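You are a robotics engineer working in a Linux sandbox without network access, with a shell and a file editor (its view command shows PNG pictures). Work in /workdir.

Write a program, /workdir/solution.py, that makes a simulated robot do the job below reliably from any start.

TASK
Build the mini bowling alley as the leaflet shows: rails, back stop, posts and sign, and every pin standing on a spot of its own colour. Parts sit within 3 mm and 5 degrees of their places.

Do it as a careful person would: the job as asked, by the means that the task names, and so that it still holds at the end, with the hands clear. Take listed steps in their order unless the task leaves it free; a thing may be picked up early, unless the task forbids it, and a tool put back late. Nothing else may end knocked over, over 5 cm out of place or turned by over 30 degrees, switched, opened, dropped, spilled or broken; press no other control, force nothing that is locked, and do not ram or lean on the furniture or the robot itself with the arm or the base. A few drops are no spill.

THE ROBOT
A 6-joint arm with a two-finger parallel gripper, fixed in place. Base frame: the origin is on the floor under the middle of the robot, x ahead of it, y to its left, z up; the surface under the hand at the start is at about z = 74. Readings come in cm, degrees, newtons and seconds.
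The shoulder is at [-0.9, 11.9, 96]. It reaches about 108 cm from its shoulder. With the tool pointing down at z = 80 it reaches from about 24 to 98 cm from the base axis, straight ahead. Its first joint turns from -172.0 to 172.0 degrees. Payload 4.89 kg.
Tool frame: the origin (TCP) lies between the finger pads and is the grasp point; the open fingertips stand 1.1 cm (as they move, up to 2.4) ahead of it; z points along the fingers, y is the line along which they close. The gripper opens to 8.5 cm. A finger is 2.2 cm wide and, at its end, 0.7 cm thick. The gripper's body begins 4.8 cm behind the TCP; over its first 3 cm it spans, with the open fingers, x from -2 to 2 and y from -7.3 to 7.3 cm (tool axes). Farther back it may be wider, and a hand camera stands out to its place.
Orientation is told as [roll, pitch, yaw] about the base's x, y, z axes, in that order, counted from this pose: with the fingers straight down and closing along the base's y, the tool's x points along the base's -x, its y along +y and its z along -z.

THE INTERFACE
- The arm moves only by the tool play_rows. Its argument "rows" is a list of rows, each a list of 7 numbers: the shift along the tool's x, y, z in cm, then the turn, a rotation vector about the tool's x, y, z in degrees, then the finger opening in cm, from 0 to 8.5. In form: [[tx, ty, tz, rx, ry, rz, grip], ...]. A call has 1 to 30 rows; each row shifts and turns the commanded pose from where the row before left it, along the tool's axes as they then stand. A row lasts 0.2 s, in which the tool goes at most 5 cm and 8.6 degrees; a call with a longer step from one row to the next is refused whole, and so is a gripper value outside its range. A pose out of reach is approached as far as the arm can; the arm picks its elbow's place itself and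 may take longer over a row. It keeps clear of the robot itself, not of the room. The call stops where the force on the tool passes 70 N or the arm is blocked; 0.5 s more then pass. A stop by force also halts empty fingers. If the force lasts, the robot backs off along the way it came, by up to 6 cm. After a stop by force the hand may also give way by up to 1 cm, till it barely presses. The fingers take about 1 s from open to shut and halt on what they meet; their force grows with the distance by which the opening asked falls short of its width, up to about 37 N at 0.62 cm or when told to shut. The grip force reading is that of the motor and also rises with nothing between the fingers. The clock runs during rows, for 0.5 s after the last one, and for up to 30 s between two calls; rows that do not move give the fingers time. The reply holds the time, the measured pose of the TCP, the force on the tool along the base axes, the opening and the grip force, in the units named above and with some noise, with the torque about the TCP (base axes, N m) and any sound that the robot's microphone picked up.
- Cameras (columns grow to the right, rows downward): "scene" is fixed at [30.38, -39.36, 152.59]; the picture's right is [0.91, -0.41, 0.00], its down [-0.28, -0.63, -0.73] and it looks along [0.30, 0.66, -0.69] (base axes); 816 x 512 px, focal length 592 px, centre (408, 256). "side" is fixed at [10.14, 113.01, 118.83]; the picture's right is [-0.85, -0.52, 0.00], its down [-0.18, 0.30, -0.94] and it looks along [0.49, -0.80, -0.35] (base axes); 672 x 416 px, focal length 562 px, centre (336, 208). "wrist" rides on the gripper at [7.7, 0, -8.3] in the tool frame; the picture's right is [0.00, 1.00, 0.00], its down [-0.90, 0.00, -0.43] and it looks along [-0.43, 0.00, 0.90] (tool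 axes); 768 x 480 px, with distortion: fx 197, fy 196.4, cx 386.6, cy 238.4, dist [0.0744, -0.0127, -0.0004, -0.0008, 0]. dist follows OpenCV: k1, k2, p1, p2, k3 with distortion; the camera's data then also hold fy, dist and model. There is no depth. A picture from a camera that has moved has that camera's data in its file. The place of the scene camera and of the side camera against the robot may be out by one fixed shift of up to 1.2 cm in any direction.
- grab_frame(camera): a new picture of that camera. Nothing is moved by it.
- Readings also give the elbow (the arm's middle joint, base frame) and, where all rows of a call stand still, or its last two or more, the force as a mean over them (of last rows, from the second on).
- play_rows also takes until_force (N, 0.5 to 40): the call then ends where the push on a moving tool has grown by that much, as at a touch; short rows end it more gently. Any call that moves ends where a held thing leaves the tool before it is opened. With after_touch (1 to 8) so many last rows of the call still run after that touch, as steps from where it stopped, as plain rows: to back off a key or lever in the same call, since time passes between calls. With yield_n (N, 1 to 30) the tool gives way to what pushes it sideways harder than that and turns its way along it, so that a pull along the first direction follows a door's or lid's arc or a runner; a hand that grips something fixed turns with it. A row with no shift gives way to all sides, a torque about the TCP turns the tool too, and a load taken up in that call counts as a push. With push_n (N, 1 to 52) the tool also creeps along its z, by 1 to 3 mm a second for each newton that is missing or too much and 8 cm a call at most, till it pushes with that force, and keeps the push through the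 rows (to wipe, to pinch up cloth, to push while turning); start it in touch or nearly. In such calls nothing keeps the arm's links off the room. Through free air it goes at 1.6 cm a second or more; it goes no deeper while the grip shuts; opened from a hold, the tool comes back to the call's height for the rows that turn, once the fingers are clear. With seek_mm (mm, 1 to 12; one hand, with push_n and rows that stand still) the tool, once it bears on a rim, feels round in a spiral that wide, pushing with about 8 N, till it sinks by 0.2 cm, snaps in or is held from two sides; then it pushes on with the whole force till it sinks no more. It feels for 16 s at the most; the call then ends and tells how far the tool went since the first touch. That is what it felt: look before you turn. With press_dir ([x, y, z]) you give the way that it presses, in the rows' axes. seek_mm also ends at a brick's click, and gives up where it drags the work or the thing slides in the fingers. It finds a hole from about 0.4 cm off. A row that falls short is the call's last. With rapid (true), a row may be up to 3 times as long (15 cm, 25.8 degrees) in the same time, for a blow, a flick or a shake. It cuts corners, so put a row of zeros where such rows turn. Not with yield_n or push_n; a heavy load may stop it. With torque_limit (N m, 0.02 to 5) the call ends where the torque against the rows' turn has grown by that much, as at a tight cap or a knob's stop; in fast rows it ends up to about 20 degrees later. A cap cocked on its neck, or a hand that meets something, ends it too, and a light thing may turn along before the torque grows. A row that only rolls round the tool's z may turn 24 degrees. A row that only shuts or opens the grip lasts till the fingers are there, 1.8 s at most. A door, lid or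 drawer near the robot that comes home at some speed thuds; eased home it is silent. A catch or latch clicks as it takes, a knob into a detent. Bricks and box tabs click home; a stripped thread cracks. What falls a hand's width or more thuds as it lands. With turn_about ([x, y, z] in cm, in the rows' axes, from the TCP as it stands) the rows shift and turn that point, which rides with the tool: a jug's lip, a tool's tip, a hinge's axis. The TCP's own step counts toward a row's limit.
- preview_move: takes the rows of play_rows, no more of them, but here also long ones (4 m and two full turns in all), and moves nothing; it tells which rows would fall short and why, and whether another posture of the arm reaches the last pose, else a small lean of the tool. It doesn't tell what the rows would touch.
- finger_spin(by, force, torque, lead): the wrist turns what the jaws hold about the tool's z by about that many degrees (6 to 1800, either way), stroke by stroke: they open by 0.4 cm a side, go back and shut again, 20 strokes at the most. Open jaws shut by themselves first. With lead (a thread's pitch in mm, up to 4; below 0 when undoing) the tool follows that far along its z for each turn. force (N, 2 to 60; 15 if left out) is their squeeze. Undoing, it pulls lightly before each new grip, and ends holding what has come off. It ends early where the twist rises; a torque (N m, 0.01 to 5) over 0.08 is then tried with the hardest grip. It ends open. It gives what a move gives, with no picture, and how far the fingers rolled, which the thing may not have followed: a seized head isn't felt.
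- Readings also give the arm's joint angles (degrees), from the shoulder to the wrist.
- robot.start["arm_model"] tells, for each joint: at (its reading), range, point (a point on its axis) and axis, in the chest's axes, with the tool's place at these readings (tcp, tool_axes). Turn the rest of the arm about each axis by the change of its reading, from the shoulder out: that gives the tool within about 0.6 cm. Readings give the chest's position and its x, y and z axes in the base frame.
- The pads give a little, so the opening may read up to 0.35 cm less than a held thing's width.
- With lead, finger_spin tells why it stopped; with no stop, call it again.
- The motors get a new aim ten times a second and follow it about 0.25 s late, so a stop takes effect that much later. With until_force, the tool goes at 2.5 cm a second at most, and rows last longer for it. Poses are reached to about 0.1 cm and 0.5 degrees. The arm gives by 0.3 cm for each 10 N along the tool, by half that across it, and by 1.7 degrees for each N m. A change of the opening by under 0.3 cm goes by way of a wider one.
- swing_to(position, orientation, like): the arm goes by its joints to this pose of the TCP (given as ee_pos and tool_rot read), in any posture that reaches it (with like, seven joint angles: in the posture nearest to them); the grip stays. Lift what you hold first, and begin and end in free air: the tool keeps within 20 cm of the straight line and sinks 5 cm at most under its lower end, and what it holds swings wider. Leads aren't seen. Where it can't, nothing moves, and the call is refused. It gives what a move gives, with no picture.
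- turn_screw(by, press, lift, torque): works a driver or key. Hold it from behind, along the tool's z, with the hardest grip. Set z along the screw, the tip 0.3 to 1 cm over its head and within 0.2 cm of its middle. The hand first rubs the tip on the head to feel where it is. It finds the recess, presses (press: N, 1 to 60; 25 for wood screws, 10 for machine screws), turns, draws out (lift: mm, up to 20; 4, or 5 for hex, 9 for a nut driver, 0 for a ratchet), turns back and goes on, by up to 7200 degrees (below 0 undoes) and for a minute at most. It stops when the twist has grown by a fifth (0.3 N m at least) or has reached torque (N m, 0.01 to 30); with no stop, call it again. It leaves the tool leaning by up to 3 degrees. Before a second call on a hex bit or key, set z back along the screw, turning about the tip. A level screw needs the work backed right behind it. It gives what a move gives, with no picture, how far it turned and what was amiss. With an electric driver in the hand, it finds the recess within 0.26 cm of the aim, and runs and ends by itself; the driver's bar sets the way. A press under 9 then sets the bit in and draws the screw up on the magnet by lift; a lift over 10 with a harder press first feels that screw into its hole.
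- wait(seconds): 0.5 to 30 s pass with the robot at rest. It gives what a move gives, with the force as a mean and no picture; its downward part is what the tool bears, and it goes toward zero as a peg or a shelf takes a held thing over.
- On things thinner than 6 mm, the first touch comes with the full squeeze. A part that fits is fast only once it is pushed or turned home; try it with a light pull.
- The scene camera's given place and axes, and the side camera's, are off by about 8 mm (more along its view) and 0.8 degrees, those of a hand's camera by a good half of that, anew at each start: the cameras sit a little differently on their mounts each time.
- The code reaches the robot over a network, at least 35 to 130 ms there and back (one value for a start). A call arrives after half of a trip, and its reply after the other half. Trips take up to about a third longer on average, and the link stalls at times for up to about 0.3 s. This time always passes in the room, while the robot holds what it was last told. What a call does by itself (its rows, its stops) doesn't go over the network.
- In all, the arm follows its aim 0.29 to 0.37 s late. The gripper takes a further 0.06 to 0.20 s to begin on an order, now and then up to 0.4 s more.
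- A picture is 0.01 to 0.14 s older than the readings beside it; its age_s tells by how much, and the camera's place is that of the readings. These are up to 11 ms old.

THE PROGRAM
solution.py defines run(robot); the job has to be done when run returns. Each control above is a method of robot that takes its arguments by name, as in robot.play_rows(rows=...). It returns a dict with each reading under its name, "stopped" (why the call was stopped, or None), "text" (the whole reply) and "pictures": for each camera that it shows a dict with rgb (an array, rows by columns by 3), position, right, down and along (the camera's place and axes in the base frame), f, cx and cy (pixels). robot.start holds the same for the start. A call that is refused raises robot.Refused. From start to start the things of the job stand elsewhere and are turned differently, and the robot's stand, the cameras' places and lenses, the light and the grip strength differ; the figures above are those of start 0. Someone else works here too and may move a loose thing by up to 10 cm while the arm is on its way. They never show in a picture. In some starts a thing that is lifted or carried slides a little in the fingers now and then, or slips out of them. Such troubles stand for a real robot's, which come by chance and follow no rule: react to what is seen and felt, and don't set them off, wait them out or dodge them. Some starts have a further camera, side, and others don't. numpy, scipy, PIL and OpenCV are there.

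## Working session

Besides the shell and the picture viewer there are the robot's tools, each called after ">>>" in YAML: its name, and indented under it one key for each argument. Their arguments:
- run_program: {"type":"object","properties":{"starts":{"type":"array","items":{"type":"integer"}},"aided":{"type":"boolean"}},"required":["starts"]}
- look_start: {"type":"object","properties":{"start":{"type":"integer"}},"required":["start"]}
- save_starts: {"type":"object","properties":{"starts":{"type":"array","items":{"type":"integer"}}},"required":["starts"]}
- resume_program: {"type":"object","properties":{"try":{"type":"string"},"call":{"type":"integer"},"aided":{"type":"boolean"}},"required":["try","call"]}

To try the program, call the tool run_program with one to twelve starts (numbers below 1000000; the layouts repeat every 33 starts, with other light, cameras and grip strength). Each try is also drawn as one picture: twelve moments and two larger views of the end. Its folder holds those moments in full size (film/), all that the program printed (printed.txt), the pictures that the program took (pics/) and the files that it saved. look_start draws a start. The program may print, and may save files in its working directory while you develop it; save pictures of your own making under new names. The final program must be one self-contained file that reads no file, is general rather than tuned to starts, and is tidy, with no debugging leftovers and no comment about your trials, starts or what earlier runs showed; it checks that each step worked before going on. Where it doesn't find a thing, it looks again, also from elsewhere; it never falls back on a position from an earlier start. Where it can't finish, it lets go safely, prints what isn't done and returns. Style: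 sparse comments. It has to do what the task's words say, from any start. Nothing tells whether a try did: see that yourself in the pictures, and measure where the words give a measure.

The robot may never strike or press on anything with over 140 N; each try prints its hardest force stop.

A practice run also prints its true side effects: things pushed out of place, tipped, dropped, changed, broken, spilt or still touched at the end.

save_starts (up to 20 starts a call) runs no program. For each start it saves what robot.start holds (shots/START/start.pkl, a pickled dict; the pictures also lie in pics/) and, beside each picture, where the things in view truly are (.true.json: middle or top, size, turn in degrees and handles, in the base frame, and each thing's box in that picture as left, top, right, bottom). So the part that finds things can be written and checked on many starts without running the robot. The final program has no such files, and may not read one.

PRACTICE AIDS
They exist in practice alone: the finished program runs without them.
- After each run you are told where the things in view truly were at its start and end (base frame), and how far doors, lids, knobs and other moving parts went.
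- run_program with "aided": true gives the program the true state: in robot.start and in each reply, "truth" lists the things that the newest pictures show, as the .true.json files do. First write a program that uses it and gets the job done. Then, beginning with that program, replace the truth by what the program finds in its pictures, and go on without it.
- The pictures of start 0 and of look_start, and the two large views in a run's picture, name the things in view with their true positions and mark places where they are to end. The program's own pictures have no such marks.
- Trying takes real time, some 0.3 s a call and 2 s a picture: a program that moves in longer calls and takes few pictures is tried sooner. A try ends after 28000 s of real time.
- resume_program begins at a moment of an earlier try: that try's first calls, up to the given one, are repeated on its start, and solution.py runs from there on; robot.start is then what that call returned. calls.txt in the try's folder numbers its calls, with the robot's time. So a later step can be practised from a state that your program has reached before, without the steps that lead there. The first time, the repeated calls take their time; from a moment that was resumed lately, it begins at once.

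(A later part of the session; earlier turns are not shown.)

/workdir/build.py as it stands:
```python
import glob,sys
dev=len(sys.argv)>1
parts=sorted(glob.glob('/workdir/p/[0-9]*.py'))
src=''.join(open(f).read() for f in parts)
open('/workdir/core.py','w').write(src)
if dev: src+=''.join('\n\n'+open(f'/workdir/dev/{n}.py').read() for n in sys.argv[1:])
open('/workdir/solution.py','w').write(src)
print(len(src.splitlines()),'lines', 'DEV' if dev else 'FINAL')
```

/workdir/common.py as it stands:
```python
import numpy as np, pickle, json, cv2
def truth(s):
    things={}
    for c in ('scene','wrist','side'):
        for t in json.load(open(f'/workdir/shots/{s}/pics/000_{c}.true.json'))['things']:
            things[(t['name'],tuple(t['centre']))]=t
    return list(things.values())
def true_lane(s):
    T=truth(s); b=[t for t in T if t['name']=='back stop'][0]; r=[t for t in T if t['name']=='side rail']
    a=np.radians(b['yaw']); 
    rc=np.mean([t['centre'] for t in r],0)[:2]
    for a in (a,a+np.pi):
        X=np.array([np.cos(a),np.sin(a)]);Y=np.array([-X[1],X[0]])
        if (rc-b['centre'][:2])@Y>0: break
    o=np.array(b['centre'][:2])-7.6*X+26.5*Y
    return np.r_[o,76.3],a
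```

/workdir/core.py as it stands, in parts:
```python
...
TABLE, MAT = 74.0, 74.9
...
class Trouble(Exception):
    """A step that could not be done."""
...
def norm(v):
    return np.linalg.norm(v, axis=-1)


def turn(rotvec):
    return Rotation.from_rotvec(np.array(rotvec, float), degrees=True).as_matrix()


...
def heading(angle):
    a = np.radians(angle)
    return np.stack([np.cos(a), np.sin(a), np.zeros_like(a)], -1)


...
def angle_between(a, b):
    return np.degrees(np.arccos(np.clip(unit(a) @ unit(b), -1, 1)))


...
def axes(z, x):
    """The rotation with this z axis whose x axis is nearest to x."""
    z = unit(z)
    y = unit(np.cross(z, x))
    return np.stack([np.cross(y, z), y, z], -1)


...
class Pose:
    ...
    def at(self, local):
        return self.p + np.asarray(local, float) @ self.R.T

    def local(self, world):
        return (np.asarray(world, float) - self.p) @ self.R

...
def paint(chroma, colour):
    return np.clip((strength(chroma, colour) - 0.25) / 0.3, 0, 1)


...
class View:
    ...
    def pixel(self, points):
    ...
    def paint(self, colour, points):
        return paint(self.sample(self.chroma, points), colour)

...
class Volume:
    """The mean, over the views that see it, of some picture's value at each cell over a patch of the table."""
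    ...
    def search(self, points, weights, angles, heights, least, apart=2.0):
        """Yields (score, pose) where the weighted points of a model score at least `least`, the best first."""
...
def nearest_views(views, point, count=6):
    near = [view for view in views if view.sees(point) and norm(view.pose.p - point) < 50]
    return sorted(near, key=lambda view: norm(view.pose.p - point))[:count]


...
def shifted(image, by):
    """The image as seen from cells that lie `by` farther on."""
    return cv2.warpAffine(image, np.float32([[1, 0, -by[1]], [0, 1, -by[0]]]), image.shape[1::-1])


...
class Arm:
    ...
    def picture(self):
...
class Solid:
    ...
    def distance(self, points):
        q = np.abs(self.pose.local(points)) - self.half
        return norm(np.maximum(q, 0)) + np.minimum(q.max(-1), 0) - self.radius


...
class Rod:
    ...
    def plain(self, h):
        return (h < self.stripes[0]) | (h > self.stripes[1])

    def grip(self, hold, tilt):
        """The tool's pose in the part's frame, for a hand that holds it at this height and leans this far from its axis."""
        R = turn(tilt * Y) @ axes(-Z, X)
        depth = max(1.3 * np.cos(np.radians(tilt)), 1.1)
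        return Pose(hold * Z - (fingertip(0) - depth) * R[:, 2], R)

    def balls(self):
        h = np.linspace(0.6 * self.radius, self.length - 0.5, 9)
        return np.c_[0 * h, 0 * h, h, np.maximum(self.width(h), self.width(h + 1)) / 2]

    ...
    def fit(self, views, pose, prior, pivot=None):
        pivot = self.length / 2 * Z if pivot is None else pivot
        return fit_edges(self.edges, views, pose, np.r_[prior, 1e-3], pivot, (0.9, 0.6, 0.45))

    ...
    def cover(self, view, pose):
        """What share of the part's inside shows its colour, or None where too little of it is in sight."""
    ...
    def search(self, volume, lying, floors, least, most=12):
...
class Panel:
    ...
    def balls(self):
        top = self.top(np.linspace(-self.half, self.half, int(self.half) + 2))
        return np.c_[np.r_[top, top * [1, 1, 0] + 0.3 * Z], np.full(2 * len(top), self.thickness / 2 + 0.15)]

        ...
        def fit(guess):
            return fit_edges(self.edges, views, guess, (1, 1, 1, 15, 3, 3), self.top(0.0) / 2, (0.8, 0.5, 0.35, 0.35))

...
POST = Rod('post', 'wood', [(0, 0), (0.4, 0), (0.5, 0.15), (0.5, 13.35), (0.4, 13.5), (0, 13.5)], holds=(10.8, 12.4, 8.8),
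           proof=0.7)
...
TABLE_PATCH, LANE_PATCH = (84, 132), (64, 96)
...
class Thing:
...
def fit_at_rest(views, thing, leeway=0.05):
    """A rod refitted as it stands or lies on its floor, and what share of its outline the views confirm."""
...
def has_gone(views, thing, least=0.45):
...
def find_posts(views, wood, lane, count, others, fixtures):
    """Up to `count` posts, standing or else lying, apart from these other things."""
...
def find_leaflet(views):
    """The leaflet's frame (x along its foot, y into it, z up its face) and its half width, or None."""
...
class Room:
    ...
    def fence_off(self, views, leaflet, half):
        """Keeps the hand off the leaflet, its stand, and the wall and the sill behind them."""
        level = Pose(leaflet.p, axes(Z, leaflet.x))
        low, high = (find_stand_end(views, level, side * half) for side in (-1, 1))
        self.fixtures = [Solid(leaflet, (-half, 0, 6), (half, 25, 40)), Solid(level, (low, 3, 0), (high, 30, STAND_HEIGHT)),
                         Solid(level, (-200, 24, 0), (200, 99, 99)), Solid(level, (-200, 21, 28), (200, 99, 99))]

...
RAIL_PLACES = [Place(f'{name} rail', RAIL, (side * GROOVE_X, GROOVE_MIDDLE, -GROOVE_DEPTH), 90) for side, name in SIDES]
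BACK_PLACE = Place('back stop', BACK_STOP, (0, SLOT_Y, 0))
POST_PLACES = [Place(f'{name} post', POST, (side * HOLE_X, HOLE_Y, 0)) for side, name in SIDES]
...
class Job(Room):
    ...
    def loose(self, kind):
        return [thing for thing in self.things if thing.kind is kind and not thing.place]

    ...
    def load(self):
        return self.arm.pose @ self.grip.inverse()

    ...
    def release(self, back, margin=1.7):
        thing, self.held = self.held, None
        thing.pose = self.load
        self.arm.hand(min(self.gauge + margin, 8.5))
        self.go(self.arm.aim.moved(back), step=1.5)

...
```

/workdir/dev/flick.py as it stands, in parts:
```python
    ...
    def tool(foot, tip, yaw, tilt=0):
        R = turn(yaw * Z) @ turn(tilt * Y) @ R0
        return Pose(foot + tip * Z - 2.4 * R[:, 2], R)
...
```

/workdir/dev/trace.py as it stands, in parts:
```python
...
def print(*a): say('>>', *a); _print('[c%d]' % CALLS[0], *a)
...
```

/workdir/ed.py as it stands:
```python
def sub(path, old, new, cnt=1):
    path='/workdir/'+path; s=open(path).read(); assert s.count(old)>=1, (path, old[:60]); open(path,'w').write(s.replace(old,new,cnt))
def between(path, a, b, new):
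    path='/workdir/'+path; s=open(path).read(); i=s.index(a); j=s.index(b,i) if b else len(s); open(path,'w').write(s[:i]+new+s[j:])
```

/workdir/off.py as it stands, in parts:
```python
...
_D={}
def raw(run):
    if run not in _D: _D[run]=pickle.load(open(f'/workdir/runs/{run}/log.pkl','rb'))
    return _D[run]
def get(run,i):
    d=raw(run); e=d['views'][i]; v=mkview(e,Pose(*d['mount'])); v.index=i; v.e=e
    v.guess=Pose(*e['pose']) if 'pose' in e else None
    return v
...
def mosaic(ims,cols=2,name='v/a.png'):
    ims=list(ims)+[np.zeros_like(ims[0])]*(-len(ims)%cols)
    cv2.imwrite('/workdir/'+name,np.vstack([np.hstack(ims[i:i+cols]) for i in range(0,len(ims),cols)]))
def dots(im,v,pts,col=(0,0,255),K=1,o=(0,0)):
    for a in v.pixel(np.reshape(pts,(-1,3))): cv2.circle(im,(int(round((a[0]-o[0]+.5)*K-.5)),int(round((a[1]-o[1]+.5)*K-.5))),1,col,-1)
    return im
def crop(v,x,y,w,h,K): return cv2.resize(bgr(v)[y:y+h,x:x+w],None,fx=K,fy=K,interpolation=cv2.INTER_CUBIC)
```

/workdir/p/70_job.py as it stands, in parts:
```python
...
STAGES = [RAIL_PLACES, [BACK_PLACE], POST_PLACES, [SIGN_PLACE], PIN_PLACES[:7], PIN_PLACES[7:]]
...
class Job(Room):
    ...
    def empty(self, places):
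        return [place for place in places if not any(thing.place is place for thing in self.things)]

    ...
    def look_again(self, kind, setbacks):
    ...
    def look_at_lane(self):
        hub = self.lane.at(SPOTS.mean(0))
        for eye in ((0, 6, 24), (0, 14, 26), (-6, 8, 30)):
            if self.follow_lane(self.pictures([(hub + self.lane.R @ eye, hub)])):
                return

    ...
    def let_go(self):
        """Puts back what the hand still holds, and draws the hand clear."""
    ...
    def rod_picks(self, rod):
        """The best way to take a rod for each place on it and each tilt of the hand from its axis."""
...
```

```bash
cd /workdir; grep -n "def case" -A8 t5[0-9].py | head -30; cat > t81.py <<'E'
from off import *
run='034_start30'; L=Pose(*raw(run)['lane'])
ims=[]
for idx in ([188,189,190],[218,219,220],[245,246,247]):
    V=[get(run,i) for i in idx]
    th=Thing(POST,L@POST_PLACES[0].pose)
    pose,s=fit_at_rest(V,th); th.pose=pose
    print(idx,L.local(pose.p),s,[POST.cover(v,pose) for v in V],[L.local(v.pose.p) for v in V])
    if idx[0]==188:
      for v in V:
        x,y=v.pixel(th.middle).astype(int); x0,y0=max(0,min(x-100,568)),max(0,min(y-100,280))
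        ims.append(dots(crop(v,x0,y0,200,200,2),v,th.balls[:,:3],K=2,o=(x0,y0)))
mosaic(ims,3)
E
python t81.py
```

```text
t57.py:40:def case(run,idx):
t57.py-41-    V,L,_=load(run,idx=idx); return V,L
t57.py-42-def desc(kind,L,pose):
t57.py-43-    q=L.inverse()@pose; yaw=bearing(q.x); r=rotvec_of(turn(yaw*Z).T@q.R)
t57.py-44-    return 'c%s yaw %.1f roll %.1f pitch %.1f'%(q.at(kind.top_line[:,1].max()/2*Z),yaw,r[0],np.degrees(np.arcsin(q.x[2])))
t57.py-45-CASES=[('026_start14',range(73,97),RAIL,(0.8,0.8,0.15),90,-90),('026_start14',range(73,97),RAIL,(10.6,0.5,1.1),90,-37),('026_start14',range(73,97),BACK_STOP,(7.6,-26.5,3.0),0,0),
t57.py-46-       ('026_start18',range(68,92),RAIL,(16.4,0.1,1.9),90,43),('026_start18',range(68,92),RAIL,(18.7,0,1.9),90,0),('026_start18',range(68,92),BACK_STOP,(6.2,-22.6,1.8),0,-41)]
t57.py-47-if __name__=='__main__':
t57.py-48-    rng=np.random.default_rng(0); last=None
[188, 189, 190] [ -6.86 -20.08   0.01] 0.21862348178137653 [np.float64(1.0), np.float64(1.0), np.float64(1.0)] [array([ -2.26, -29.13,  30.56]), array([ -1.65, -11.61,  30.69]), array([-17.21, -20.05,  30.37])]
[218, 219, 220] [ -6.86 -20.13   0.01] 0.20588235294117646 [np.float64(1.0), np.float64(1.0), np.float64(1.0)] [array([ -1.8 , -28.63,  30.6 ]), array([ -2.02, -11.7 ,  30.62]), array([-16.97, -20.02,  30.52])]
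[245, 246, 247] [ -6.88 -20.13  -0.14] 0.3416666666666667 [np.float64(1.0), np.float64(1.0), np.float64(1.0)] [array([ -4.68, -10.1 ,  30.31]), array([-16.35, -23.14,  30.59]), array([  0.43, -27.35,  30.58])]
```

View /workdir/v/a.png

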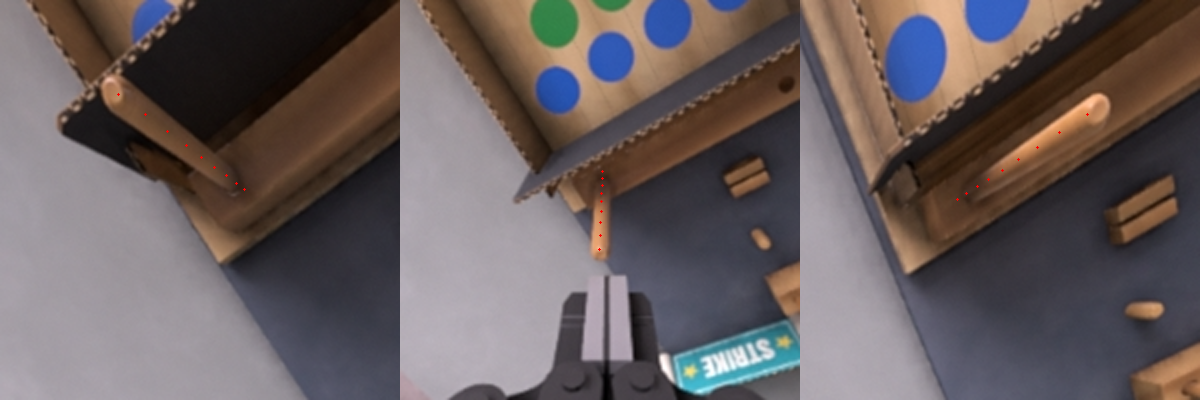

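```bash
cd /workdir; cat > e6.py <<'E'
from ed import sub as S, between as B
B('p/40_parts.py','    def search(self, volume, lying, floors, least, most=12):','        around = (h[:, None] * Z + ring','''    def search(self, volume, slope, floors, least, most=12):
        """Scored poses where the colour shows of a part that stands (slope 90), leans or lies."""
        lying, axis = slope < 90, turn(-slope * Y) @ X
        h = np.linspace(0.8, self.length - 0.7, 9)
        h = h[self.plain(h) & (lying or h > self.length - 8)]
        if lying:
            model = Pose(axis[0] * np.array([-self.length / 2, 0, self.radius]), axes(axis, Z))
            ring, angles = np.array([Y, -Y]), np.arange(0, 360, 10)
        else:
            model, ring, angles = Pose(), heading(np.arange(0, 360, 60)), [0]
''')
S('p/50_find.py','kind.search(volume, False, floors, 0.4) + kind.search(volume, True, floors, 0.45)','kind.search(volume, 90, floors, 0.4) + kind.search(volume, 0, floors, 0.45)')
B('p/50_find.py','def find_posts(','def find_racks','''def find_posts(views, wood, lane, count, others, fixtures):
    """Up to `count` posts, standing or else lying or leaning, apart from these other things."""
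    found = []
    for slopes, floors, least, proof in (([90], [MAT, lane.p[2]], 0.55, 0.3), ([0, 10, 20], [TABLE, MAT, MAT + 0.8], 0.35, 0.6),
                                         ([31, 43, 56, 70], [TABLE, MAT, lane.p[2]], 0.35, 0.55)):
        guesses = [pose for slope in slopes if len(found) < count for _, pose in POST.search(wood, slope, floors, least, 50 // len(slopes))]
        fits = [fit_at_rest(views, Thing(POST, pose), 0.05 if 90 in slopes else 0.6) for pose in guesses]
        for pose, support in sorted(fits, key=lambda fit: -fit[1]):
            post = Thing(POST, pose)
            if len(found) < count and support > proof and not any(map(post.overlaps, found + others)) \\
                    and all(solid.distance(post.middle) > 0 for solid in fixtures):
                found.append(post)
    return found


''')
E
python e6.py; python build.py log trace; cat > t82.py <<'E'
from off import *
import core,sys
def truthposts(V,L):
    T={}
    for v in V:
        for t in v.truth or []:
            if 'post' in t['name']: T[tuple(t['centre'])]=t
    return [(L.local(t['centre']).round(1).tolist(),t['tilt']) for t in T.values()]
n=len(raw('034_start29')['views'])
for run,idx in [('034_start29',range(n-24,n)),('034_start29',range(164,188)),('034_start30',range(256,280)),('034_start30',range(285,309)),('034_start30',range(161,185))]:
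    V,L,_=load(run,idx=idx)
    wood=Volume(V,lambda view: paint(view.chroma,'wood'),L,TABLE_PATCH)
    print(run,idx,truthposts(V,L))
    for slope in (0,10,20,31,43,56,70):
        t0=time.time(); G=POST.search(wood,slope,[TABLE,MAT,MAT+.8],0.35,16); t1=time.time()
        F=[(fit_at_rest(V,Thing(POST,p),0.6),s,i) for i,(s,p) in enumerate(G)]
        F.sort(key=lambda f:-f[0][1])
        print('  ',slope,len(G),'%.1f %.1f'%(t1-t0,time.time()-t1),' | '.join('#%d s%.2f sup%.2f %s t%.0f'%(i,s,su,L.local(p.at(6.75*Z)).round(1),angle_between(p.z,Z)) for (p,su),s,i in F[:3]))
E
python t82.py
```

```text
2166 lines DEV
034_start29 range(284, 308) [([2.5, -25.6, 1.7], 66), ([-7.0, -19.9, 6.7], 0)]
   0 16 0.2 1.2 #10 s0.51 sup0.53 [  2.4 -24.7   2.1] t67 | #1 s0.58 sup0.45 [10.5 14.4 -0.5] t90 | #3 s0.53 sup0.34 [  3.5 -39.2   1.4] t89
   10 16 0.5 1.2 #3 s0.60 sup0.56 [  2.5 -25.3   1.8] t66 | #1 s0.61 sup0.39 [10.5 13.7 -0.5] t90 | #13 s0.50 sup0.37 [10.5  5.8 -0.3] t85
   20 16 0.4 1.2 #0 s0.73 sup0.52 [  2.4 -24.7   2.1] t67 | #9 s0.55 sup0.42 [ 22.  -18.8   3. ] t89 | #2 s0.59 sup0.37 [10.5 13.5 -0.5] t89
   31 16 0.3 1.2 #0 s0.66 sup0.55 [  2.4 -25.3   1.8] t66 | #12 s0.50 sup0.44 [ 21.8 -17.2   3.1] t90 | #8 s0.52 sup0.28 [10.4 -2.8  2.2] t71
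   43 16 0.6 1.1 #9 s0.49 sup0.49 [  2.4 -25.2   1.9] t66 | #1 s0.53 sup0.26 [-9.4 -2.5  3.8] t71 | #6 s0.50 sup0.25 [  5.1 -38.1   5.6] t48
   56 16 0.4 1.1 #13 s0.47 sup0.24 [-9.4 -0.1  3.1] t73 | #1 s0.53 sup0.23 [  7.4 -37.8   4. ] t36 | #9 s0.47 sup0.23 [-9.2 -3.5  4.2] t67
   70 16 0.4 1.2 #1 s0.53 sup0.25 [  3.2 -38.2   6. ] t16 | #0 s0.53 sup0.23 [ -7.1 -20.4   5.7] t10 | #7 s0.48 sup0.22 [  8.  -38.1   5.9] t19
034_start29 range(164, 188) [([2.5, -25.6, 1.7], 66), ([-7.0, -19.9, 6.7], 0)]
   0 16 0.2 1.1 #8 s0.45 sup0.51 [  2.2 -23.7   2.5] t113 | #1 s0.64 sup0.44 [  4.3 -21.6  -0.4] t91 | #0 s0.70 sup0.40 [ -3.3 -21.5  -0.3] t90
   10 16 0.5 1.1 #1 s0.66 sup0.56 [  2.4 -25.2   1.9] t67 | #0 s0.69 sup0.46 [ -3.3 -21.5  -0. ] t89 | #3 s0.63 sup0.44 [  4.3 -21.6  -0.4] t91
   20 16 0.4 1.1 #0 s0.74 sup0.50 [  2.2 -23.7   2.5] t67 | #1 s0.68 sup0.42 [ -2.1 -21.1   1.5] t90 | #11 s0.48 sup0.35 [ 9.4 -0.8  3.2] t109
   31 16 0.3 1.2 #1 s0.69 sup0.50 [  2.2 -23.7   2.5] t67 | #4 s0.59 sup0.43 [  2.5 -21.1   1.6] t89 | #6 s0.53 sup0.37 [ 9.4 -0.1  3.1] t73
   43 16 0.5 1.2 #8 s0.49 sup0.49 [  2.9 -28.    0.6] t66 | #9 s0.48 sup0.37 [9.4 0.  3. ] t72 | #0 s0.66 sup0.31 [ -5.7 -19.9   3.8] t54
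   56 16 0.4 1.0 #9 s0.45 sup0.27 [  4.1 -37.1   4.2] t34 | #3 s0.58 sup0.26 [  1.9 -20.1   3.2] t46 | #2 s0.60 sup0.22 [ -6.2 -19.3   4.6] t43
   70 16 0.3 1.0 #5 s0.49 sup0.25 [ -1.1 -21.3   3.1] t29 | #4 s0.50 sup0.25 [  3.3 -37.    5. ] t17 | #15 s0.40 sup0.23 [  1.9 -19.8   3.6] t47
034_start30 range(256, 280) [([6.3, -28.0, -0.2], 84), ([-7.0, -20.0, 6.7], 0)]
   0 16 0.2 1.2 #0 s0.89 sup0.90 [  6.3 -27.9  -0.2] t97 | #2 s0.66 sup0.46 [  4.4 -21.7  -0.8] t90 | #1 s0.70 sup0.41 [ -3.6 -21.7  -0.6] t89
   10 16 0.7 1.2 #0 s0.86 sup0.91 [  6.4 -27.8  -0.2] t83 | #1 s0.69 sup0.42 [ -2.6 -21.7  -0.6] t89 | #4 s0.59 sup0.38 [  5.3 -21.7  -0.8] t90
   20 16 0.4 1.2 #1 s0.71 sup0.71 [  7.2 -25.4   0.1] t84 | #15 s0.52 sup0.56 [ 21.8 -10.4   3. ] t90 | #6 s0.58 sup0.47 [ 21.7 -17.7   3.1] t90
   31 16 0.3 1.4 #12 s0.52 sup0.86 [  6.4 -27.8  -0.2] t83 | #2 s0.64 sup0.61 [  7.9 -23.3   0.4] t83 | #8 s0.54 sup0.34 [-10.5  14.1   0.1] t88
   43 16 0.6 1.2 #4 s0.58 sup0.31 [ -4.  -20.4   3. ] t53 | #1 s0.66 sup0.27 [ -0.6 -20.1   3.4] t54 | #11 s0.50 sup0.27 [ 8.6 17.5  3.4] t43
   56 16 0.4 1.4 #7 s0.51 sup0.24 [ -0.8 -18.8   5.5] t34 | #1 s0.59 sup0.24 [  2.5 -20.1   3.1] t43 | #12 s0.48 sup0.24 [ 8.5 18.1  3.7] t38
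   70 16 0.4 1.2 #2 s0.54 sup0.27 [ -1.4 -21.2   5.7] t20 | #0 s0.55 sup0.22 [ -7.8 -20.6   5.3] t15 | #1 s0.54 sup0.21 [  5.1 -21.2   5.5] t20
034_start30 range(285, 309) [([6.5, -27.9, -0.2], 84), ([-7.0, -20.0, 6.7], 0)]
   0 16 0.3 1.2 #1 s0.65 sup0.85 [  6.5 -27.6  -0.1] t96 | #3 s0.59 sup0.42 [10.4 15.7  0.6] t95 | #0 s0.66 sup0.41 [-10.5  15.2  -0.7] t90
   10 16 0.6 1.0 #0 s0.65 sup0.81 [  6.3 -28.2  -0.2] t84 | #8 s0.57 sup0.81 [21.9 -8.3  2.9] t89 | #13 s0.53 sup0.68 [21.7 -1.2  3.2] t90
   20 16 0.5 1.0 #7 s0.59 sup0.85 [  6.5 -27.6  -0.1] t84 | #1 s0.64 sup0.77 [ 22.  -13.2   2.9] t89 | #3 s0.62 sup0.75 [21.7 -4.2  3.2] t89
   31 16 0.3 1.0 #3 s0.58 sup0.75 [ 22.  -14.3   3. ] t90 | #10 s0.55 sup0.70 [21.7 -2.   3.2] t89 | #5 s0.57 sup0.67 [21.7 -0.8  3.2] t89
   43 16 0.6 1.2 #11 s0.48 sup0.58 [ 21.5 -13.9   3.5] t65 | #15 s0.47 sup0.46 [21.5 -2.   3.6] t51 | #8 s0.48 sup0.43 [21.1 -3.9  4.2] t44
   56 16 0.4 1.4 #8 s0.47 sup0.35 [33.3 27.7  4.7] t36 | #15 s0.45 sup0.32 [ 9.4 -2.4  3.9] t68 | #13 s0.45 sup0.26 [ 26.3 -19.7   5.9] t32
   70 16 0.4 1.5 #1 s0.49 sup0.21 [ -6.7 -20.9   4.2] t10 | #0 s0.51 sup0.19 [ 21.  -21.2   4.1] t23 | #15 s0.42 sup0.18 [ 22.6 -19.1   4.7] t29
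034_start30 range(161, 185) [([2.6, -38.7, 5.3], 0), ([-6.9, -20.2, 6.7], 0)]
   0 16 0.2 1.2 #15 s0.48 sup0.46 [  4.1 -21.9   0.1] t89 | #2 s0.60 sup0.30 [  5.8 -37.5  -0.4] t90 | #8 s0.51 sup0.29 [  6.5 -39.5   1.5] t89
   10 16 0.8 1.5 #2 s0.58 sup0.32 [  7.6 -37.5  -0.4] t89 | #3 s0.57 sup0.28 [  4.  -39.5   1.5] t90 | #1 s0.61 sup0.26 [10.4 15.  -0.3] t90
   20 16 0.4 1.2 #12 s0.51 sup0.58 [ 21.7 -10.9   3.1] t91 | #15 s0.48 sup0.52 [21.8 -5.6  3. ] t90 | #3 s0.58 sup0.47 [ 21.8 -18.1   3. ] t88
   31 16 0.3 1.3 #3 s0.53 sup0.26 [ 9.2 -0.5  3.3] t72 | #5 s0.53 sup0.21 [-10.3  14.8   0.6] t82 | #10 s0.50 sup0.21 [9.3 1.4 2.7] t73
   43 16 0.6 1.4 #4 s0.50 sup0.26 [ 9.2 -0.4  3.2] t72 | #1 s0.53 sup0.23 [ 9.2 -0.6  3.2] t70 | #3 s0.51 sup0.22 [-9.6  0.   3. ] t71
   56 16 0.4 1.2 #12 s0.46 sup0.25 [-9.6 -0.3  3. ] t71 | #4 s0.47 sup0.23 [  4.4 -39.7   5.2] t33 | #5 s0.47 sup0.21 [  1.5 -20.7   4. ] t39
   70 16 0.3 1.3 #3 s0.48 sup0.28 [  4.8 -38.1   5.4] t21 | #0 s0.61 sup0.23 [  2.9 -38.6   6.9] t16 | #8 s0.45 sup0.21 [ 22.5 -19.    4.8] t28
```

```bash
cd /workdir; cat > e7.py <<'E'
from ed import sub as S, between as B
B('p/50_find.py','def find_posts(','def find_racks','''def fit_post(views, pose):
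    """A post refitted, and its support. An end of a fallen one may not show against other wood, so it is also tried shifted."""
    if pose.z[2] > 0.98:
        return fit_at_rest(views, Thing(POST, pose))
    pose, support = fit_at_rest(views, Thing(POST, pose), 0.6)
    shifts = (0, -1.3, 1.3, -2.6, 2.6) if support > 0.4 else ()
    fits = [fit_at_rest(views, Thing(POST, pose @ Pose(shift * Z)), 0.6) for shift in shifts]
    return max(fits, key=lambda fit: fit[1], default=(pose, support))


def find_posts(views, wood, lane, count, others, fixtures):
    """Up to `count` posts, standing or else lying or leaning, apart from these other things."""
    found = []
    for slopes, floors, least, proof in (([90], [MAT, lane.p[2]], 0.55, 0.3),
                                         ([0, 10, 20, 31, 43, 56, 70], [TABLE, MAT, MAT + 0.8, lane.p[2]], 0.35, 0.45)):
        guesses = [pose for slope in slopes if len(found) < count for _, pose in POST.search(wood, slope, floors, least, 30)]
        fits = [fit_post(views, pose) for pose in guesses if min(solid.distance(pose.at(POST.length / 2 * Z)) for solid in fixtures) > 0]
        for pose, support in sorted(fits, key=lambda fit: -fit[1]):
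            post = Thing(POST, pose)
            if len(found) < count and support > proof and not any(map(post.overlaps, found + others)) \\
                    and all(solid.distance(post.middle) > 0.3 for solid in fixtures):
                found.append(post)
    return found


''')
S('p/70_job.py','''        post.pose, support = fit_at_rest(views, post, 0.05 if post.upright else 0.6)
        post.rechecked = True
        if support < 0.25 or''','''        post.pose, support = fit_post(views, post.pose)
        post.rechecked = True
        if support < 0.2 or''')
S('p/70_job.py','''        for post in self.loose(POST):
            if not post.rechecked:
''','''        for post, place in itertools.product(self.loose(POST), places):
            if post.upright and norm(self.lane.local(post.pose.p) - place.pose.p) < 0.5:
                post.place = place
                return
        for post in self.loose(POST):
            if not post.rechecked:
''')
S('p/70_job.py','''                    post.place = place
                    self.release(7 * Z)
                    post.pose = self.lane @ place.pose
                    return
''','''                    self.release(7 * Z)
                    post.pose = self.lane @ place.pose
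                    if has_gone([self.arm.picture()], post):
                        raise Trouble('it does not stand in its hole')
                    post.place = place
                    return
''')
S('p/70_job.py','''            holds, tilts = kind.holds, (45, 55, 65, 90, 115, 130, 138)
''','''            holds, tilts = kind.holds, (0, 20, 32, 45, 55, 65, 90, 115, 130, 138, 160)
''')
S('p/70_job.py','''            options = [(frame, tool) for frame, tool in options if tool.z[2] < -0.5]
''','''            options = [(frame, tool) for frame, tool in options if tool.z[2] < -0.6]
            if not options:
                continue
''')
E
python e7.py; python build.py log trace; cat > t82.py <<'E'
from off import *
import core,sys
def truthposts(V,L):
    T={}
    for v in V:
        for t in v.truth or []:
            if 'post' in t['name']: T[tuple(t['centre'])]=t
    return [(L.local(t['centre']).round(1).tolist(),t['tilt']) for t in T.values()]
n=len(raw('034_start29')['views'])
_fp=core.fit_post
for run,idx in [('034_start29',range(n-24,n)),('034_start29',range(164,188)),('034_start30',range(256,280)),('034_start30',range(285,309)),('034_start30',range(161,185))]:
    V,L,_=load(run,idx=idx)
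    V0,_,_=load(run,tags=['sweep'],idx=range(0,31))
    j=Job.__new__(Job); j.lane=L; j.fence_off(V0,*find_leaflet(V0))
    wood=Volume(V,lambda view: paint(view.chroma,'wood'),L,TABLE_PATCH)
    others=[Thing(p.kind,L@p.pose) for p in RAIL_PLACES+[BACK_PLACE]]
    t0=time.time(); F=find_posts(V,wood,L,4,others,j.furniture)
    print(run,idx,truthposts(V,L),'%.0fs'%(time.time()-t0))
    print('    ',[(L.local(f.pose.at(6.75*Z)).round(1).tolist(),round(angle_between(f.pose.z,Z)),round(fit_post(V,f.pose)[1],2)) for f in F])
E
python t82.py
```

```text
2184 lines DEV
034_start29 range(284, 308) [([2.5, -25.6, 1.7], 66), ([-7.0, -19.9, 6.7], 0)] 26s
     [([-7.0, -20.0, 6.6], 0, np.float64(0.51)), ([2.4, -25.3, 1.8], 66, np.float64(0.54))]
034_start29 range(164, 188) [([2.5, -25.6, 1.7], 66), ([-7.0, -19.9, 6.7], 0)] 25s
     [([-7.0, -20.0, 6.7], 0, np.float64(0.33)), ([2.4, -25.2, 1.9], 67, np.float64(0.55))]
034_start30 range(256, 280) [([6.3, -28.0, -0.2], 84), ([-7.0, -20.0, 6.7], 0)] 27s
     [([-7.0, -20.0, 6.6], 0, np.float64(0.41)), ([6.4, -27.8, -0.2], 83, np.float64(0.91))]
034_start30 range(285, 309) [([6.5, -27.9, -0.2], 84), ([-7.0, -20.0, 6.7], 0)] 23s
     [([-6.9, -20.0, 6.6], 0, np.float64(0.43)), ([6.5, -27.6, -0.1], 84, np.float64(0.85)), ([20.1, -3.0, 5.5], 43, np.float64(0.47))]
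034_start30 range(161, 185) [([2.6, -38.7, 5.3], 0), ([-6.9, -20.2, 6.7], 0)] 21s
     [([2.5, -38.5, 5.2], 1, np.float64(0.41)), ([-6.9, -20.2, 6.6], 0, np.float64(0.41))]
```

```bash
cd /workdir; cat > e8.py <<'E'
from ed import sub as S, between as B
S('p/70_job.py','''                ends.append((max(pick.room for pick in self.rod_picks(post) if pick.grip.z[2] < -0.4), post.pose))
''','''                rooms = [pick.room for pick in self.rod_picks(post) if pick.grip.z[2] < -0.4]
                ends.append((max(rooms, default=-np.inf), post.pose))
''')
B('p/70_job.py','''        setbacks = 0
''','''    # ---- looking''','''        setbacks, upset = 0, False
        if stage is STAGES[4] and self.empty(stage):
            self.look_at_lane()
        for _ in range(12 + 5 * len(stage)):
            if not self.empty(stage) or setbacks > 6 + len(stage):
                break
            try:
                if upset:
                    self.look_again(kind, setbacks)
                upset = False
                if self.empty(stage):
                    step(self.empty(stage))
            except Trouble as trouble:
                print(f'{kind.name if len(stage) < 3 else "pin"}: {trouble}')
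                setbacks, upset = setbacks + 1, True
                self.let_go()

''')
S('dev/drop.py',"DROP = {'post': [0, 1], 'sign': [0], 'pin': [0, 3, 6, 8]}","DROP = {'post': [0, 1], 'pin': [0, 3, 6, 8]}")
S('dev/drop.py',"LIMIT[:] = [1700, 16]","LIMIT[:] = [1400, 14]")
E
python e8.py; python build.py log trace drop
```

```text
2218 lines DEV
```

>>> run_program:
  starts: [38,40,49]
  aided: true

```text
start 38: the program ran to its end; ended at 1851 s after 1067 calls; force stops 0; side effects: none; picture: runs/036_start38/film.png
truly, at the start (base frame, cm): side rail middle [55.0, -60.7, 78.2], turned -135.0 degrees; side rail middle [58.0, -63.6, 78.2], turned -135.0 degrees; back stop middle [31.5, -74.6, 79.3], turned -45.0 degrees; dowel post middle [19.4, -79.5, 81.6], turned -135.0 degrees; dowel post middle [23.7, -83.8, 81.6], turned -135.0 degrees; strike sign middle [11.1, -87.7, 76.7], turned 162.0 degrees; red bottle pin middle [56.7, -24.5, 79.1], turned 7.0 degrees; yellow bottle pin middle [78.1, -42.9, 79.1], turned 36.0 degrees; yellow bottle pin middle [78.7, -14.8, 75.5], turned -42.0 degrees; green bottle pin middle [59.1, -2.8, 78.2], turned -170.0 degrees; green bottle pin middle [77.1, -29.3, 79.1], turned 41.0 degrees; green bottle pin middle [84.9, -33.1, 79.1], turned -165.0 degrees; blue bottle pin middle [60.9, -20.2, 79.1], turned -49.0 degrees; blue bottle pin middle [65.5, -23.5, 79.1], turned 115.0 degrees; blue bottle pin middle [73.3, -26.5, 79.1], turned -29.0 degrees; blue bottle pin middle [88.6, -24.2, 78.2], turned 78.0 degrees
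truly, at the end (base frame, cm): side rail middle [38.5, -43.0, 78.4], turned -135.0 degrees; side rail middle [52.3, -57.0, 78.4], turned -135.0 degrees; back stop middle [33.0, -62.5, 80.4], turned -45.0 degrees; dowel post middle [25.7, -59.7, 83.1], turned -66.0 degrees; dowel post middle [24.0, -64.6, 78.1], turned 74.0 degrees; strike sign middle [11.1, -87.7, 76.7], turned 162.0 degrees; red bottle pin middle [56.7, -24.5, 79.1], turned 7.0 degrees; yellow bottle pin middle [52.9, -36.1, 80.5], turned 34.0 degrees; yellow bottle pin middle [78.7, -14.8, 75.5], turned -42.0 degrees; green bottle pin middle [38.4, -57.0, 80.5], turned -139.0 degrees; green bottle pin middle [59.2, -42.3, 80.5], turned 104.0 degrees; green bottle pin middle [41.5, -60.1, 80.5], turned -120.0 degrees; blue bottle pin middle [52.6, -42.7, 80.5], turned -50.0 degrees; blue bottle pin middle [34.7, -53.7, 77.8], turned 149.0 degrees; blue bottle pin middle [37.2, -61.2, 80.5], turned -14.0 degrees; blue bottle pin middle [40.4, -64.3, 80.5], turned 48.0 degrees
[c152] post: a move was stopped: test drop
[c214] post: it does not show where it was
[c276] post: it does not show where it was
[c345] post: it was not between the fingers
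[c423] post: no room for the hand
[c473] post: no room for the hand
[c523] post: no room for the hand
[c581] post: things are not as last seen
[c637] post: it does not show where it was
[c650] pin: a move was stopped: test drop
[c753] pin: a move was stopped: test drop
[c996] pin: no room for the hand
[c1006] pin: no room for the hand
[c1055] pin: no room for the hand
[c1065] pin: no room for the hand
[c1065] ABORT troubles
[c1065] errors r0.13 r0.11/3 b0.15 p0.09 p13.58/64 s32.46 b4.79/90 b4.43 b0.10 b0.12 g4.56 g0.15 g0.16 y21.11 y22.04 r29.74

start 40: the program ran to its end; ended at 1653 s after 995 calls; force stops 0; side effects: none; picture: runs/036_start40/film.png
truly, at the start (base frame, cm): side rail middle [71.8, 26.0, 78.2], turned -90.0 degrees; side rail middle [76.0, 26.0, 78.2], turned -90.0 degrees; back stop middle [65.0, -0.5, 79.3], turned 0.0 degrees; dowel post middle [60.0, -12.5, 81.6], turned -90.0 degrees; dowel post middle [66.0, -12.5, 81.6], turned -90.0 degrees; strike sign middle [57.9, -6.0, 77.6], turned 25.0 degrees; red bottle pin middle [53.2, 59.9, 79.1], turned -47.0 degrees; yellow bottle pin middle [74.4, 64.0, 79.1], turned -74.0 degrees; yellow bottle pin middle [55.8, 65.5, 79.1], turned -90.0 degrees; green bottle pin middle [47.5, 66.7, 79.1], turned 175.0 degrees; green bottle pin middle [89.2, 57.7, 78.2], turned -118.0 degrees; green bottle pin middle [73.6, 48.3, 79.1], turned 2.0 degrees; blue bottle pin middle [53.8, 50.9, 79.1], turned 169.0 degrees; blue bottle pin middle [40.7, 58.2, 75.5], turned 88.0 degrees; blue bottle pin middle [73.3, 57.3, 79.1], turned -9.0 degrees; blue bottle pin middle [47.4, 73.1, 78.2], turned -137.0 degrees
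truly, at the end (base frame, cm): side rail middle [67.0, 26.7, 78.4], turned -90.0 degrees; side rail middle [47.4, 26.7, 78.4], turned -90.0 degrees; back stop middle [57.2, 9.2, 80.4], turned 0.0 degrees; dowel post middle [50.1, 6.0, 83.0], turned -90.0 degrees; dowel post middle [59.4, -7.3, 78.0], turned -94.0 degrees; strike sign middle [58.2, -7.0, 77.1], turned 33.0 degrees; red bottle pin middle [57.2, 24.7, 80.5], turned -92.0 degrees; yellow bottle pin middle [59.4, 20.9, 80.5], turned -43.0 degrees; yellow bottle pin middle [54.9, 20.8, 80.5], turned -75.0 degrees; green bottle pin middle [57.2, 16.8, 80.5], turned -175.0 degrees; green bottle pin middle [61.7, 16.9, 80.5], turned 73.0 degrees; green bottle pin middle [52.6, 17.0, 80.5], turned -88.0 degrees; blue bottle pin middle [64.0, 12.9, 80.5], turned 127.0 degrees; blue bottle pin middle [59.5, 12.9, 80.5], turned 146.0 degrees; blue bottle pin middle [50.3, 12.9, 80.5], turned -9.0 degrees; blue bottle pin middle [54.8, 13.0, 80.5], turned 178.0 degrees
[c150] post: a move was stopped: test drop
[c225] post: not found
[c275] post: not found
[c325] post: not found
[c375] post: not found
[c425] post: not found
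[c481] post: it does not show where it was
[c531] post: not found
[c581] post: not found
[c594] pin: a move was stopped: test drop
[c713] pin: a move was stopped: test drop
[c793] pin: a move was stopped: test drop
[c895] pin: a move was stopped: test drop
[c943] post: not found
[c993] post: not found
[c993] ABORT troubles
[c993] errors r0.05 r0.08 b0.04 p0.11 p14.08 s17.28/84 b0.21 b0.15 b0.15 b0.14 g0.12 g0.14 g0.04 y0.08 y0.10 r0.04

start 49: the program ran to its end; ended at 1657 s after 982 calls; force stops 0; side effects: none; picture: runs/036_start49/film.png
truly, at the start (base frame, cm): side rail middle [71.8, 16.0, 78.2], turned -90.0 degrees; side rail middle [76.0, 16.0, 78.2], turned -90.0 degrees; back stop middle [65.0, -10.5, 79.3], turned 0.0 degrees; dowel post middle [60.0, -22.5, 81.6], turned -90.0 degrees; dowel post middle [66.0, -22.5, 81.6], turned -90.0 degrees; strike sign middle [57.6, -16.0, 77.6], turned 5.0 degrees; red bottle pin middle [48.4, 56.2, 79.1], turned -21.0 degrees; yellow bottle pin middle [55.8, 49.2, 79.1], turned 99.0 degrees; yellow bottle pin middle [57.5, 67.2, 78.2], turned -44.0 degrees; green bottle pin middle [47.6, 50.9, 79.1], turned -110.0 degrees; green bottle pin middle [76.7, 58.7, 79.1], turned 55.0 degrees; green bottle pin middle [69.3, 45.2, 79.1], turned 50.0 degrees; blue bottle pin middle [48.0, 43.8, 79.1], turned -10.0 degrees; blue bottle pin middle [60.0, 43.8, 79.1], turned 78.0 degrees; blue bottle pin middle [92.0, 50.1, 78.2], turned -56.0 degrees; blue bottle pin middle [64.3, 64.1, 78.2], turned 126.0 degrees
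truly, at the end (base frame, cm): side rail middle [46.7, 17.0, 78.4], turned -90.0 degrees; side rail middle [66.4, 17.0, 78.4], turned -90.0 degrees; back stop middle [56.6, -0.5, 80.4], turned 0.0 degrees; dowel post middle [49.7, -3.9, 83.0], turned -60.0 degrees; dowel post middle [60.0, -14.7, 76.5], turned 22.0 degrees; strike sign middle [57.3, -12.6, 76.2], turned 5.0 degrees; red bottle pin middle [56.4, 14.8, 80.5], turned -21.0 degrees; yellow bottle pin middle [58.8, 11.0, 80.5], turned 85.0 degrees; yellow bottle pin middle [54.3, 11.0, 80.5], turned -14.0 degrees; green bottle pin middle [56.6, 7.1, 80.5], turned -65.0 degrees; green bottle pin middle [61.1, 7.1, 80.5], turned -159.0 degrees; green bottle pin middle [52.1, 6.9, 80.5], turned 110.0 degrees; blue bottle pin middle [54.3, 3.0, 80.5], turned 5.0 degrees; blue bottle pin middle [50.0, 3.1, 80.5], turned -42.0 degrees; blue bottle pin middle [58.8, 3.2, 80.5], turned 169.0 degrees; blue bottle pin middle [63.3, 3.2, 80.5], turned 86.0 degrees
[c167] post: a move was stopped: test drop
[c229] post: it does not show where it was
[c307] post: no room for the hand
[c357] post: no room for the hand
[c407] post: no room for the hand
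[c457] post: no room for the hand
[c507] post: no room for the hand
[c557] post: no room for the hand
[c613] post: it does not show where it was
[c626] pin: a move was stopped: test drop
[c694] pin: a move was stopped: test drop
[c803] pin: a move was stopped: test drop
[c882] pin: a move was stopped: test drop
[c930] post: not found
[c980] post: not found
[c980] ABORT troubles
[c980] errors r0.22 r0.11 b0.14 p0.04 p13.19/80 s15.10/80 b0.16 b0.24 b0.09 b0.12 g0.20 g0.04 g0.07 y0.03 y0.05 r0.19
```

```bash
cd /workdir; for r in 38 40 49; do echo == $r; grep -n "post\|DROP\|loose\|lane moved" runs/036_start$r/trace.txt | sed 's/  */ /g' | cut -c1-230 | sed -n 2,24p; done
```

```text
== 38
24:[233 c137 p55] post e[-0.02 0.02 -0.09] t0.3/0
25:[239 c143 p58] post e[-0.03 0.07 -0.05] t0.5/0
26:[242 c145 p59] take post [ 8.6 -38.44 -1.55] tilt 0/0 s 0.0 open 2.8 e[-0.02 0.02 -0.09] t0.3/0
27:[250 c151 p60] DROP post [ -3.43 -24.21 18.98]
28:[251 c152 p60] >> post: a move was stopped: test drop
31:[334 c202 p84] loose [('ye', [-1.2, 49.4, -0.8], 'e[0.01 0.04 0.04] t90.5/90'), ('po', [20.2, -1.7, 6.5], 'e[24.9 19.54 2.82] t49.4/43')] racks 15
32:[353 c208 p87] post e[ 0.01 0.13 -0.07] t0.2/0
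33:[360 c214 p90] >> post: it does not show where it was
36:[442 c264 p114] loose [('ye', [-1.3, 49.4, -0.7], 'e[-0.01 0.03 0.09] t91.0/90'), ('po', [18.5, 6.2, 7.8], 'e[23.15 27.5 4.07] t68.7/43')] racks 12
37:[460 c270 p117] post e[-0.01 0.08 -0.1 ] t0.1/0
38:[468 c276 p120] >> post: it does not show where it was
41:[530 c326 p144] loose [('ye', [-1.2, 49.5, -0.7], 'e[0. 0.07 0.1 ] t90.3/90')] racks 16
42:[540 c332 p147] post e[-0.02 0.29 -0.19] t2.5/0
43:[546 c338 p150] post e[-0.26 -1.17 0.1 ] t2.5/0
44:[549 c340 p151] take post [ 2.38 -39.42 -1.36] tilt 0/2 s 0.0 open 2.8 e[-0.26 -1.17 0.1 ] t2.5/0
45:[554 c345 p151] >> post: it was not between the fingers
48:[644 c395 p175] loose [('ye', [-1.2, 49.4, -0.8], 'e[-0.01 0.03 0.03] t90.5/90'), ('po', [21.0, -6.9, 4.9], 'e[25.7 14.31 1.09] t72.9/43')] racks 15
49:[666 c401 p178] post e[-0.02 0.09 -0.09] t0.2/0
50:[676 c407 p181] post e[26.24 16.83 0.42] t75.0/43
51:[680 c409 p182] take post [ 2.56 -38.43 -1.55] tilt 0/0 s -0.0 open 2.8 e[-0.02 0.09 -0.09] t0.2/0
52:[690 c416 p184] load post d [-0.09 -0.05 0. ] [-0.04 0.28 -0. ] at [ -6.96 -20.13 7.97] e[ 0.06 -0.09 -0.17] t0.3/0
55:[721 c423 p185] >> post: no room for the hand
58:[807 c473 p209] loose [('ye', [-1.3, 49.5, -0.8], 'e[-0.02 0.05 0.01] t89.9/90'), ('po', [21.6, -4.4, 4.2], 'e[26.24 16.83 0.42] t75.0/43')] racks 12
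== 40
16:[184 c99 p42] lane moved [-0.24 -0.03 0. ] -0.22
18:[191 c104 p43] lane moved [ 0.08 -0.02 0. ] 0.04
26:[232 c135 p54] post e[ 0.03 0.05 -0.12] t0.1/0
27:[238 c141 p57] post e[ 0.01 0. -0.16] t0.2/0
28:[241 c143 p58] take post [ 8.9 -38.34 -1.6 ] tilt 0/0 s 0.0 open 2.8 e[ 0.03 0.05 -0.12] t0.1/0
29:[249 c149 p59] DROP post [ -1.78 -26.11 19.87]
30:[249 c150 p59] >> post: a move was stopped: test drop
33:[327 c200 p83] loose [('bl', [-16.9, 32.3, -0.9], 'e[-0.08 0.02 -0.03] t89.8/90'), ('si', [1.2, -33.0, 0.7], 'e[ 0.02 0.07 -0.08] t83.1/84 dyaw -0.3')] racks 10
34:[344 c206 p86] post e[-0.03 0.05 -0.19] t0.3/0
35:[346 c208 p87] take post [ 2.8 -38.35 -1.67] tilt 0/0 s -0.0 open 2.8 e[-0.03 0.05 -0.19] t0.3/0
36:[355 c215 p89] load post d [-0.22 -0.02 0. ] [ 0.09 1.01 -0. ] at [ -6.86 -20.18 7.92] e[ 0.02 -0.06 -0.2 ] t0.8/0
40:[369 c225 p90] >> post: not found
43:[448 c275 p114] loose [('bl', [-16.9, 32.3, -0.8], 'e[-0.08 0.04 -0.02] t89.8/90'), ('si', [1.2, -33.0, 0.8], 'e[-0.01 0.06 -0.03] t83.2/84 dyaw -0.3')] racks 12
44:[448 c275 p114] >> post: not found
47:[536 c325 p138] loose [('bl', [-16.9, 32.3, -0.9], 'e[-0.11 0.02 -0.07] t89.7/90'), ('si', [1.2, -33.0, 0.7], 'e[ 0. 0.06 -0.08] t83.3/84 dyaw -0.2')] racks 10
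48:[536 c325 p138] >> post: not found
51:[632 c375 p162] loose [('bl', [-16.9, 32.3, -0.8], 'e[-0.08 0.05 0.03] t90.0/90'), ('si', [1.2, -33.0, 0.7], 'e[ 0.01 0.07 -0.06] t83.1/84 dyaw -0.3')] racks 10
52:[632 c375 p162] >> post: not found
55:[730 c425 p186] loose [('bl', [-16.8, 32.3, -0.8], 'e[-0.04 0.05 0.02] t89.8/90'), ('si', [1.2, -33.0, 0.7], 'e[ 0.01 0.06 -0.08] t83.1/84 dyaw -0.3')] racks 10
56:[730 c425 p186] >> post: not found
59:[823 c475 p210] loose [('bl', [-16.9, 32.3, -0.9], 'e[-0.08 0.03 -0.03] t89.8/90'), ('si', [1.2, -33.0, 0.8], 'e[ 0.02 0.07 -0.02] t83.1/84 dyaw -0.2'), ('po', [-2.0, 17.6, 3.1], 'e[ 5.2 37.51 -3.51] t58.3/0')] racks 12
60:[844 c481 p213] >> post: it does not show where it was
63:[948 c531 p237] loose [('bl', [-16.8, 32.3, -0.8], 'e[-0.06 0.05 0.03] t90.0/90'), ('si', [1.2, -33.0, 0.8], 'e[ 0.01 0.07 -0.02] t83.3/84 dyaw -0.2')] racks 12
== 49
10:[157 c78 p36] lane moved [-0.62 0.16 0. ] 0.43
13:[164 c83 p37] lane moved [-0.07 -0.02 0. ] -0.28
20:[188 c92 p40] lane moved [-0.19 -0.03 0. ] 0.09
29:[243 c127 p51] lane moved [-0.1 0. 0. ] 0.05
32:[253 c134 p53] lane moved [0.14 0.04 0. ] -0.08
37:[277 c152 p59] post e[-0.03 0.07 -0.15] t0.1/0
38:[284 c158 p62] post e[-0. 0.03 -0.17] t0.2/0
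39:[286 c160 p63] take post [ 9.26 -38.6 -1.6 ] tilt 0/0 s -0.0 open 2.8 e[-0.03 0.07 -0.15] t0.1/0
40:[295 c166 p64] DROP post [ 4.11 -32.66 20.02]
41:[296 c167 p64] >> post: a move was stopped: test drop
44:[376 c217 p88] loose [('si', [0.6, -28.6, -0.1], 'e[-0.07 0.01 -0.06] t80.3/80 dyaw 0.2'), ('po', [21.7, -4.4, 5.1], 'e[18.43 26.52 4.99] t58.5/80')] racks 12
45:[396 c223 p91] post e[ 0.04 0.04 -0.14] t0.2/0
46:[405 c229 p94] >> post: it does not show where it was
48:[462 c279 p118] lane moved [ 0.03 -0.07 0. ] -0.03
50:[487 c279 p118] loose [('si', [0.5, -28.5, -0.1], 'e[-0.06 -0.03 -0.01] t80.5/80 dyaw 0.3'), ('po', [22.0, 2.3, 4.2], 'e[18.76 33.19 3.99] t71.8/80')] racks 10
51:[505 c285 p121] post e[ 0.01 0.04 -0.12] t0.1/0
52:[515 c291 p124] post e[19.49 33.51 3.02] t77.3/80
53:[520 c293 p125] take post [ 3.3 -38.54 -1.58] tilt 0/0 s -0.0 open 2.8 e[ 0.01 0.04 -0.12] t0.1/0
54:[529 c300 p127] load post d [-0.16 -0.04 0. ] [ 0.01 0.68 -0. ] at [ -6.95 -20.12 8.09] e[-0.01 -0.03 -0.15] t0.6/0
57:[554 c307 p128] >> post: no room for the hand
60:[651 c357 p152] loose [('si', [0.6, -28.5, -0.2], 'e[-0.05 -0.03 -0.07] t80.6/80 dyaw 0.2'), ('po', [22.7, 2.6, 3.2], 'e[29.65 22.67 -3.48] t77.3/0')] racks 10
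61:[666 c357 p152] >> post: no room for the hand
64:[768 c407 p176] loose [('si', [0.5, -28.5, -0.1], 'e[-0.06 -0.01 -0.04] t80.6/80 dyaw 0.2'), ('po', [22.7, 2.6, 3.2], 'e[29.65 22.67 -3.48] t77.3/0')] racks 11
```

```bash
cd /workdir; cat > t83.py <<'E'
from off import *
from off import _D
import sys
ims=[]
for run,idx in [('036_start38',range(60,84)),('036_start40',range(59,83)),('036_start49',range(64,88))]:
    V,L,_=load(run,idx=idx)
    T={}
    for v in V:
        for t in v.truth or []:
            if 'post' in t['name'] and t['tilt']>5: T[tuple(t['centre'])]=t
    t=list(T.values())[-1]; c=np.array(t['centre']); print(run,t,L.local(c))
    for v in nearest_views(V,c,6)[::2]:
        x,y=v.pixel(c).astype(int); x0,y0=max(0,min(x-100,568)),max(0,min(y-80,320))
        ims.append(dots(crop(v,x0,y0,200,160,2),v,c,K=2,o=(x0,y0)))
    _D.clear()
mosaic(ims,3)
E
python t83.py
```

```text
036_start38 {'name': 'dowel post', 'centre': [26.4, -62.3, 80.1], 'size': [1.0, 1.0, 13.5], 'yaw': 79.0, 'tilt': 43, 'foot_top_z': [74.7, 85.4]} [ -4.69 -21.35   3.79]
036_start40 {'name': 'dowel post', 'centre': [59.5, -7.3, 78.0], 'size': [1.0, 1.0, 13.5], 'yaw': -94.0, 'tilt': 84, 'foot_top_z': [76.8, 79.2]} [  2.35 -33.22   1.67]
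036_start49 {'name': 'dowel post', 'centre': [59.9, -14.7, 76.5], 'size': [1.0, 1.0, 13.5], 'yaw': 23.0, 'tilt': 80, 'foot_top_z': [74.7, 78.3]} [  3.14 -30.84   0.19]
```

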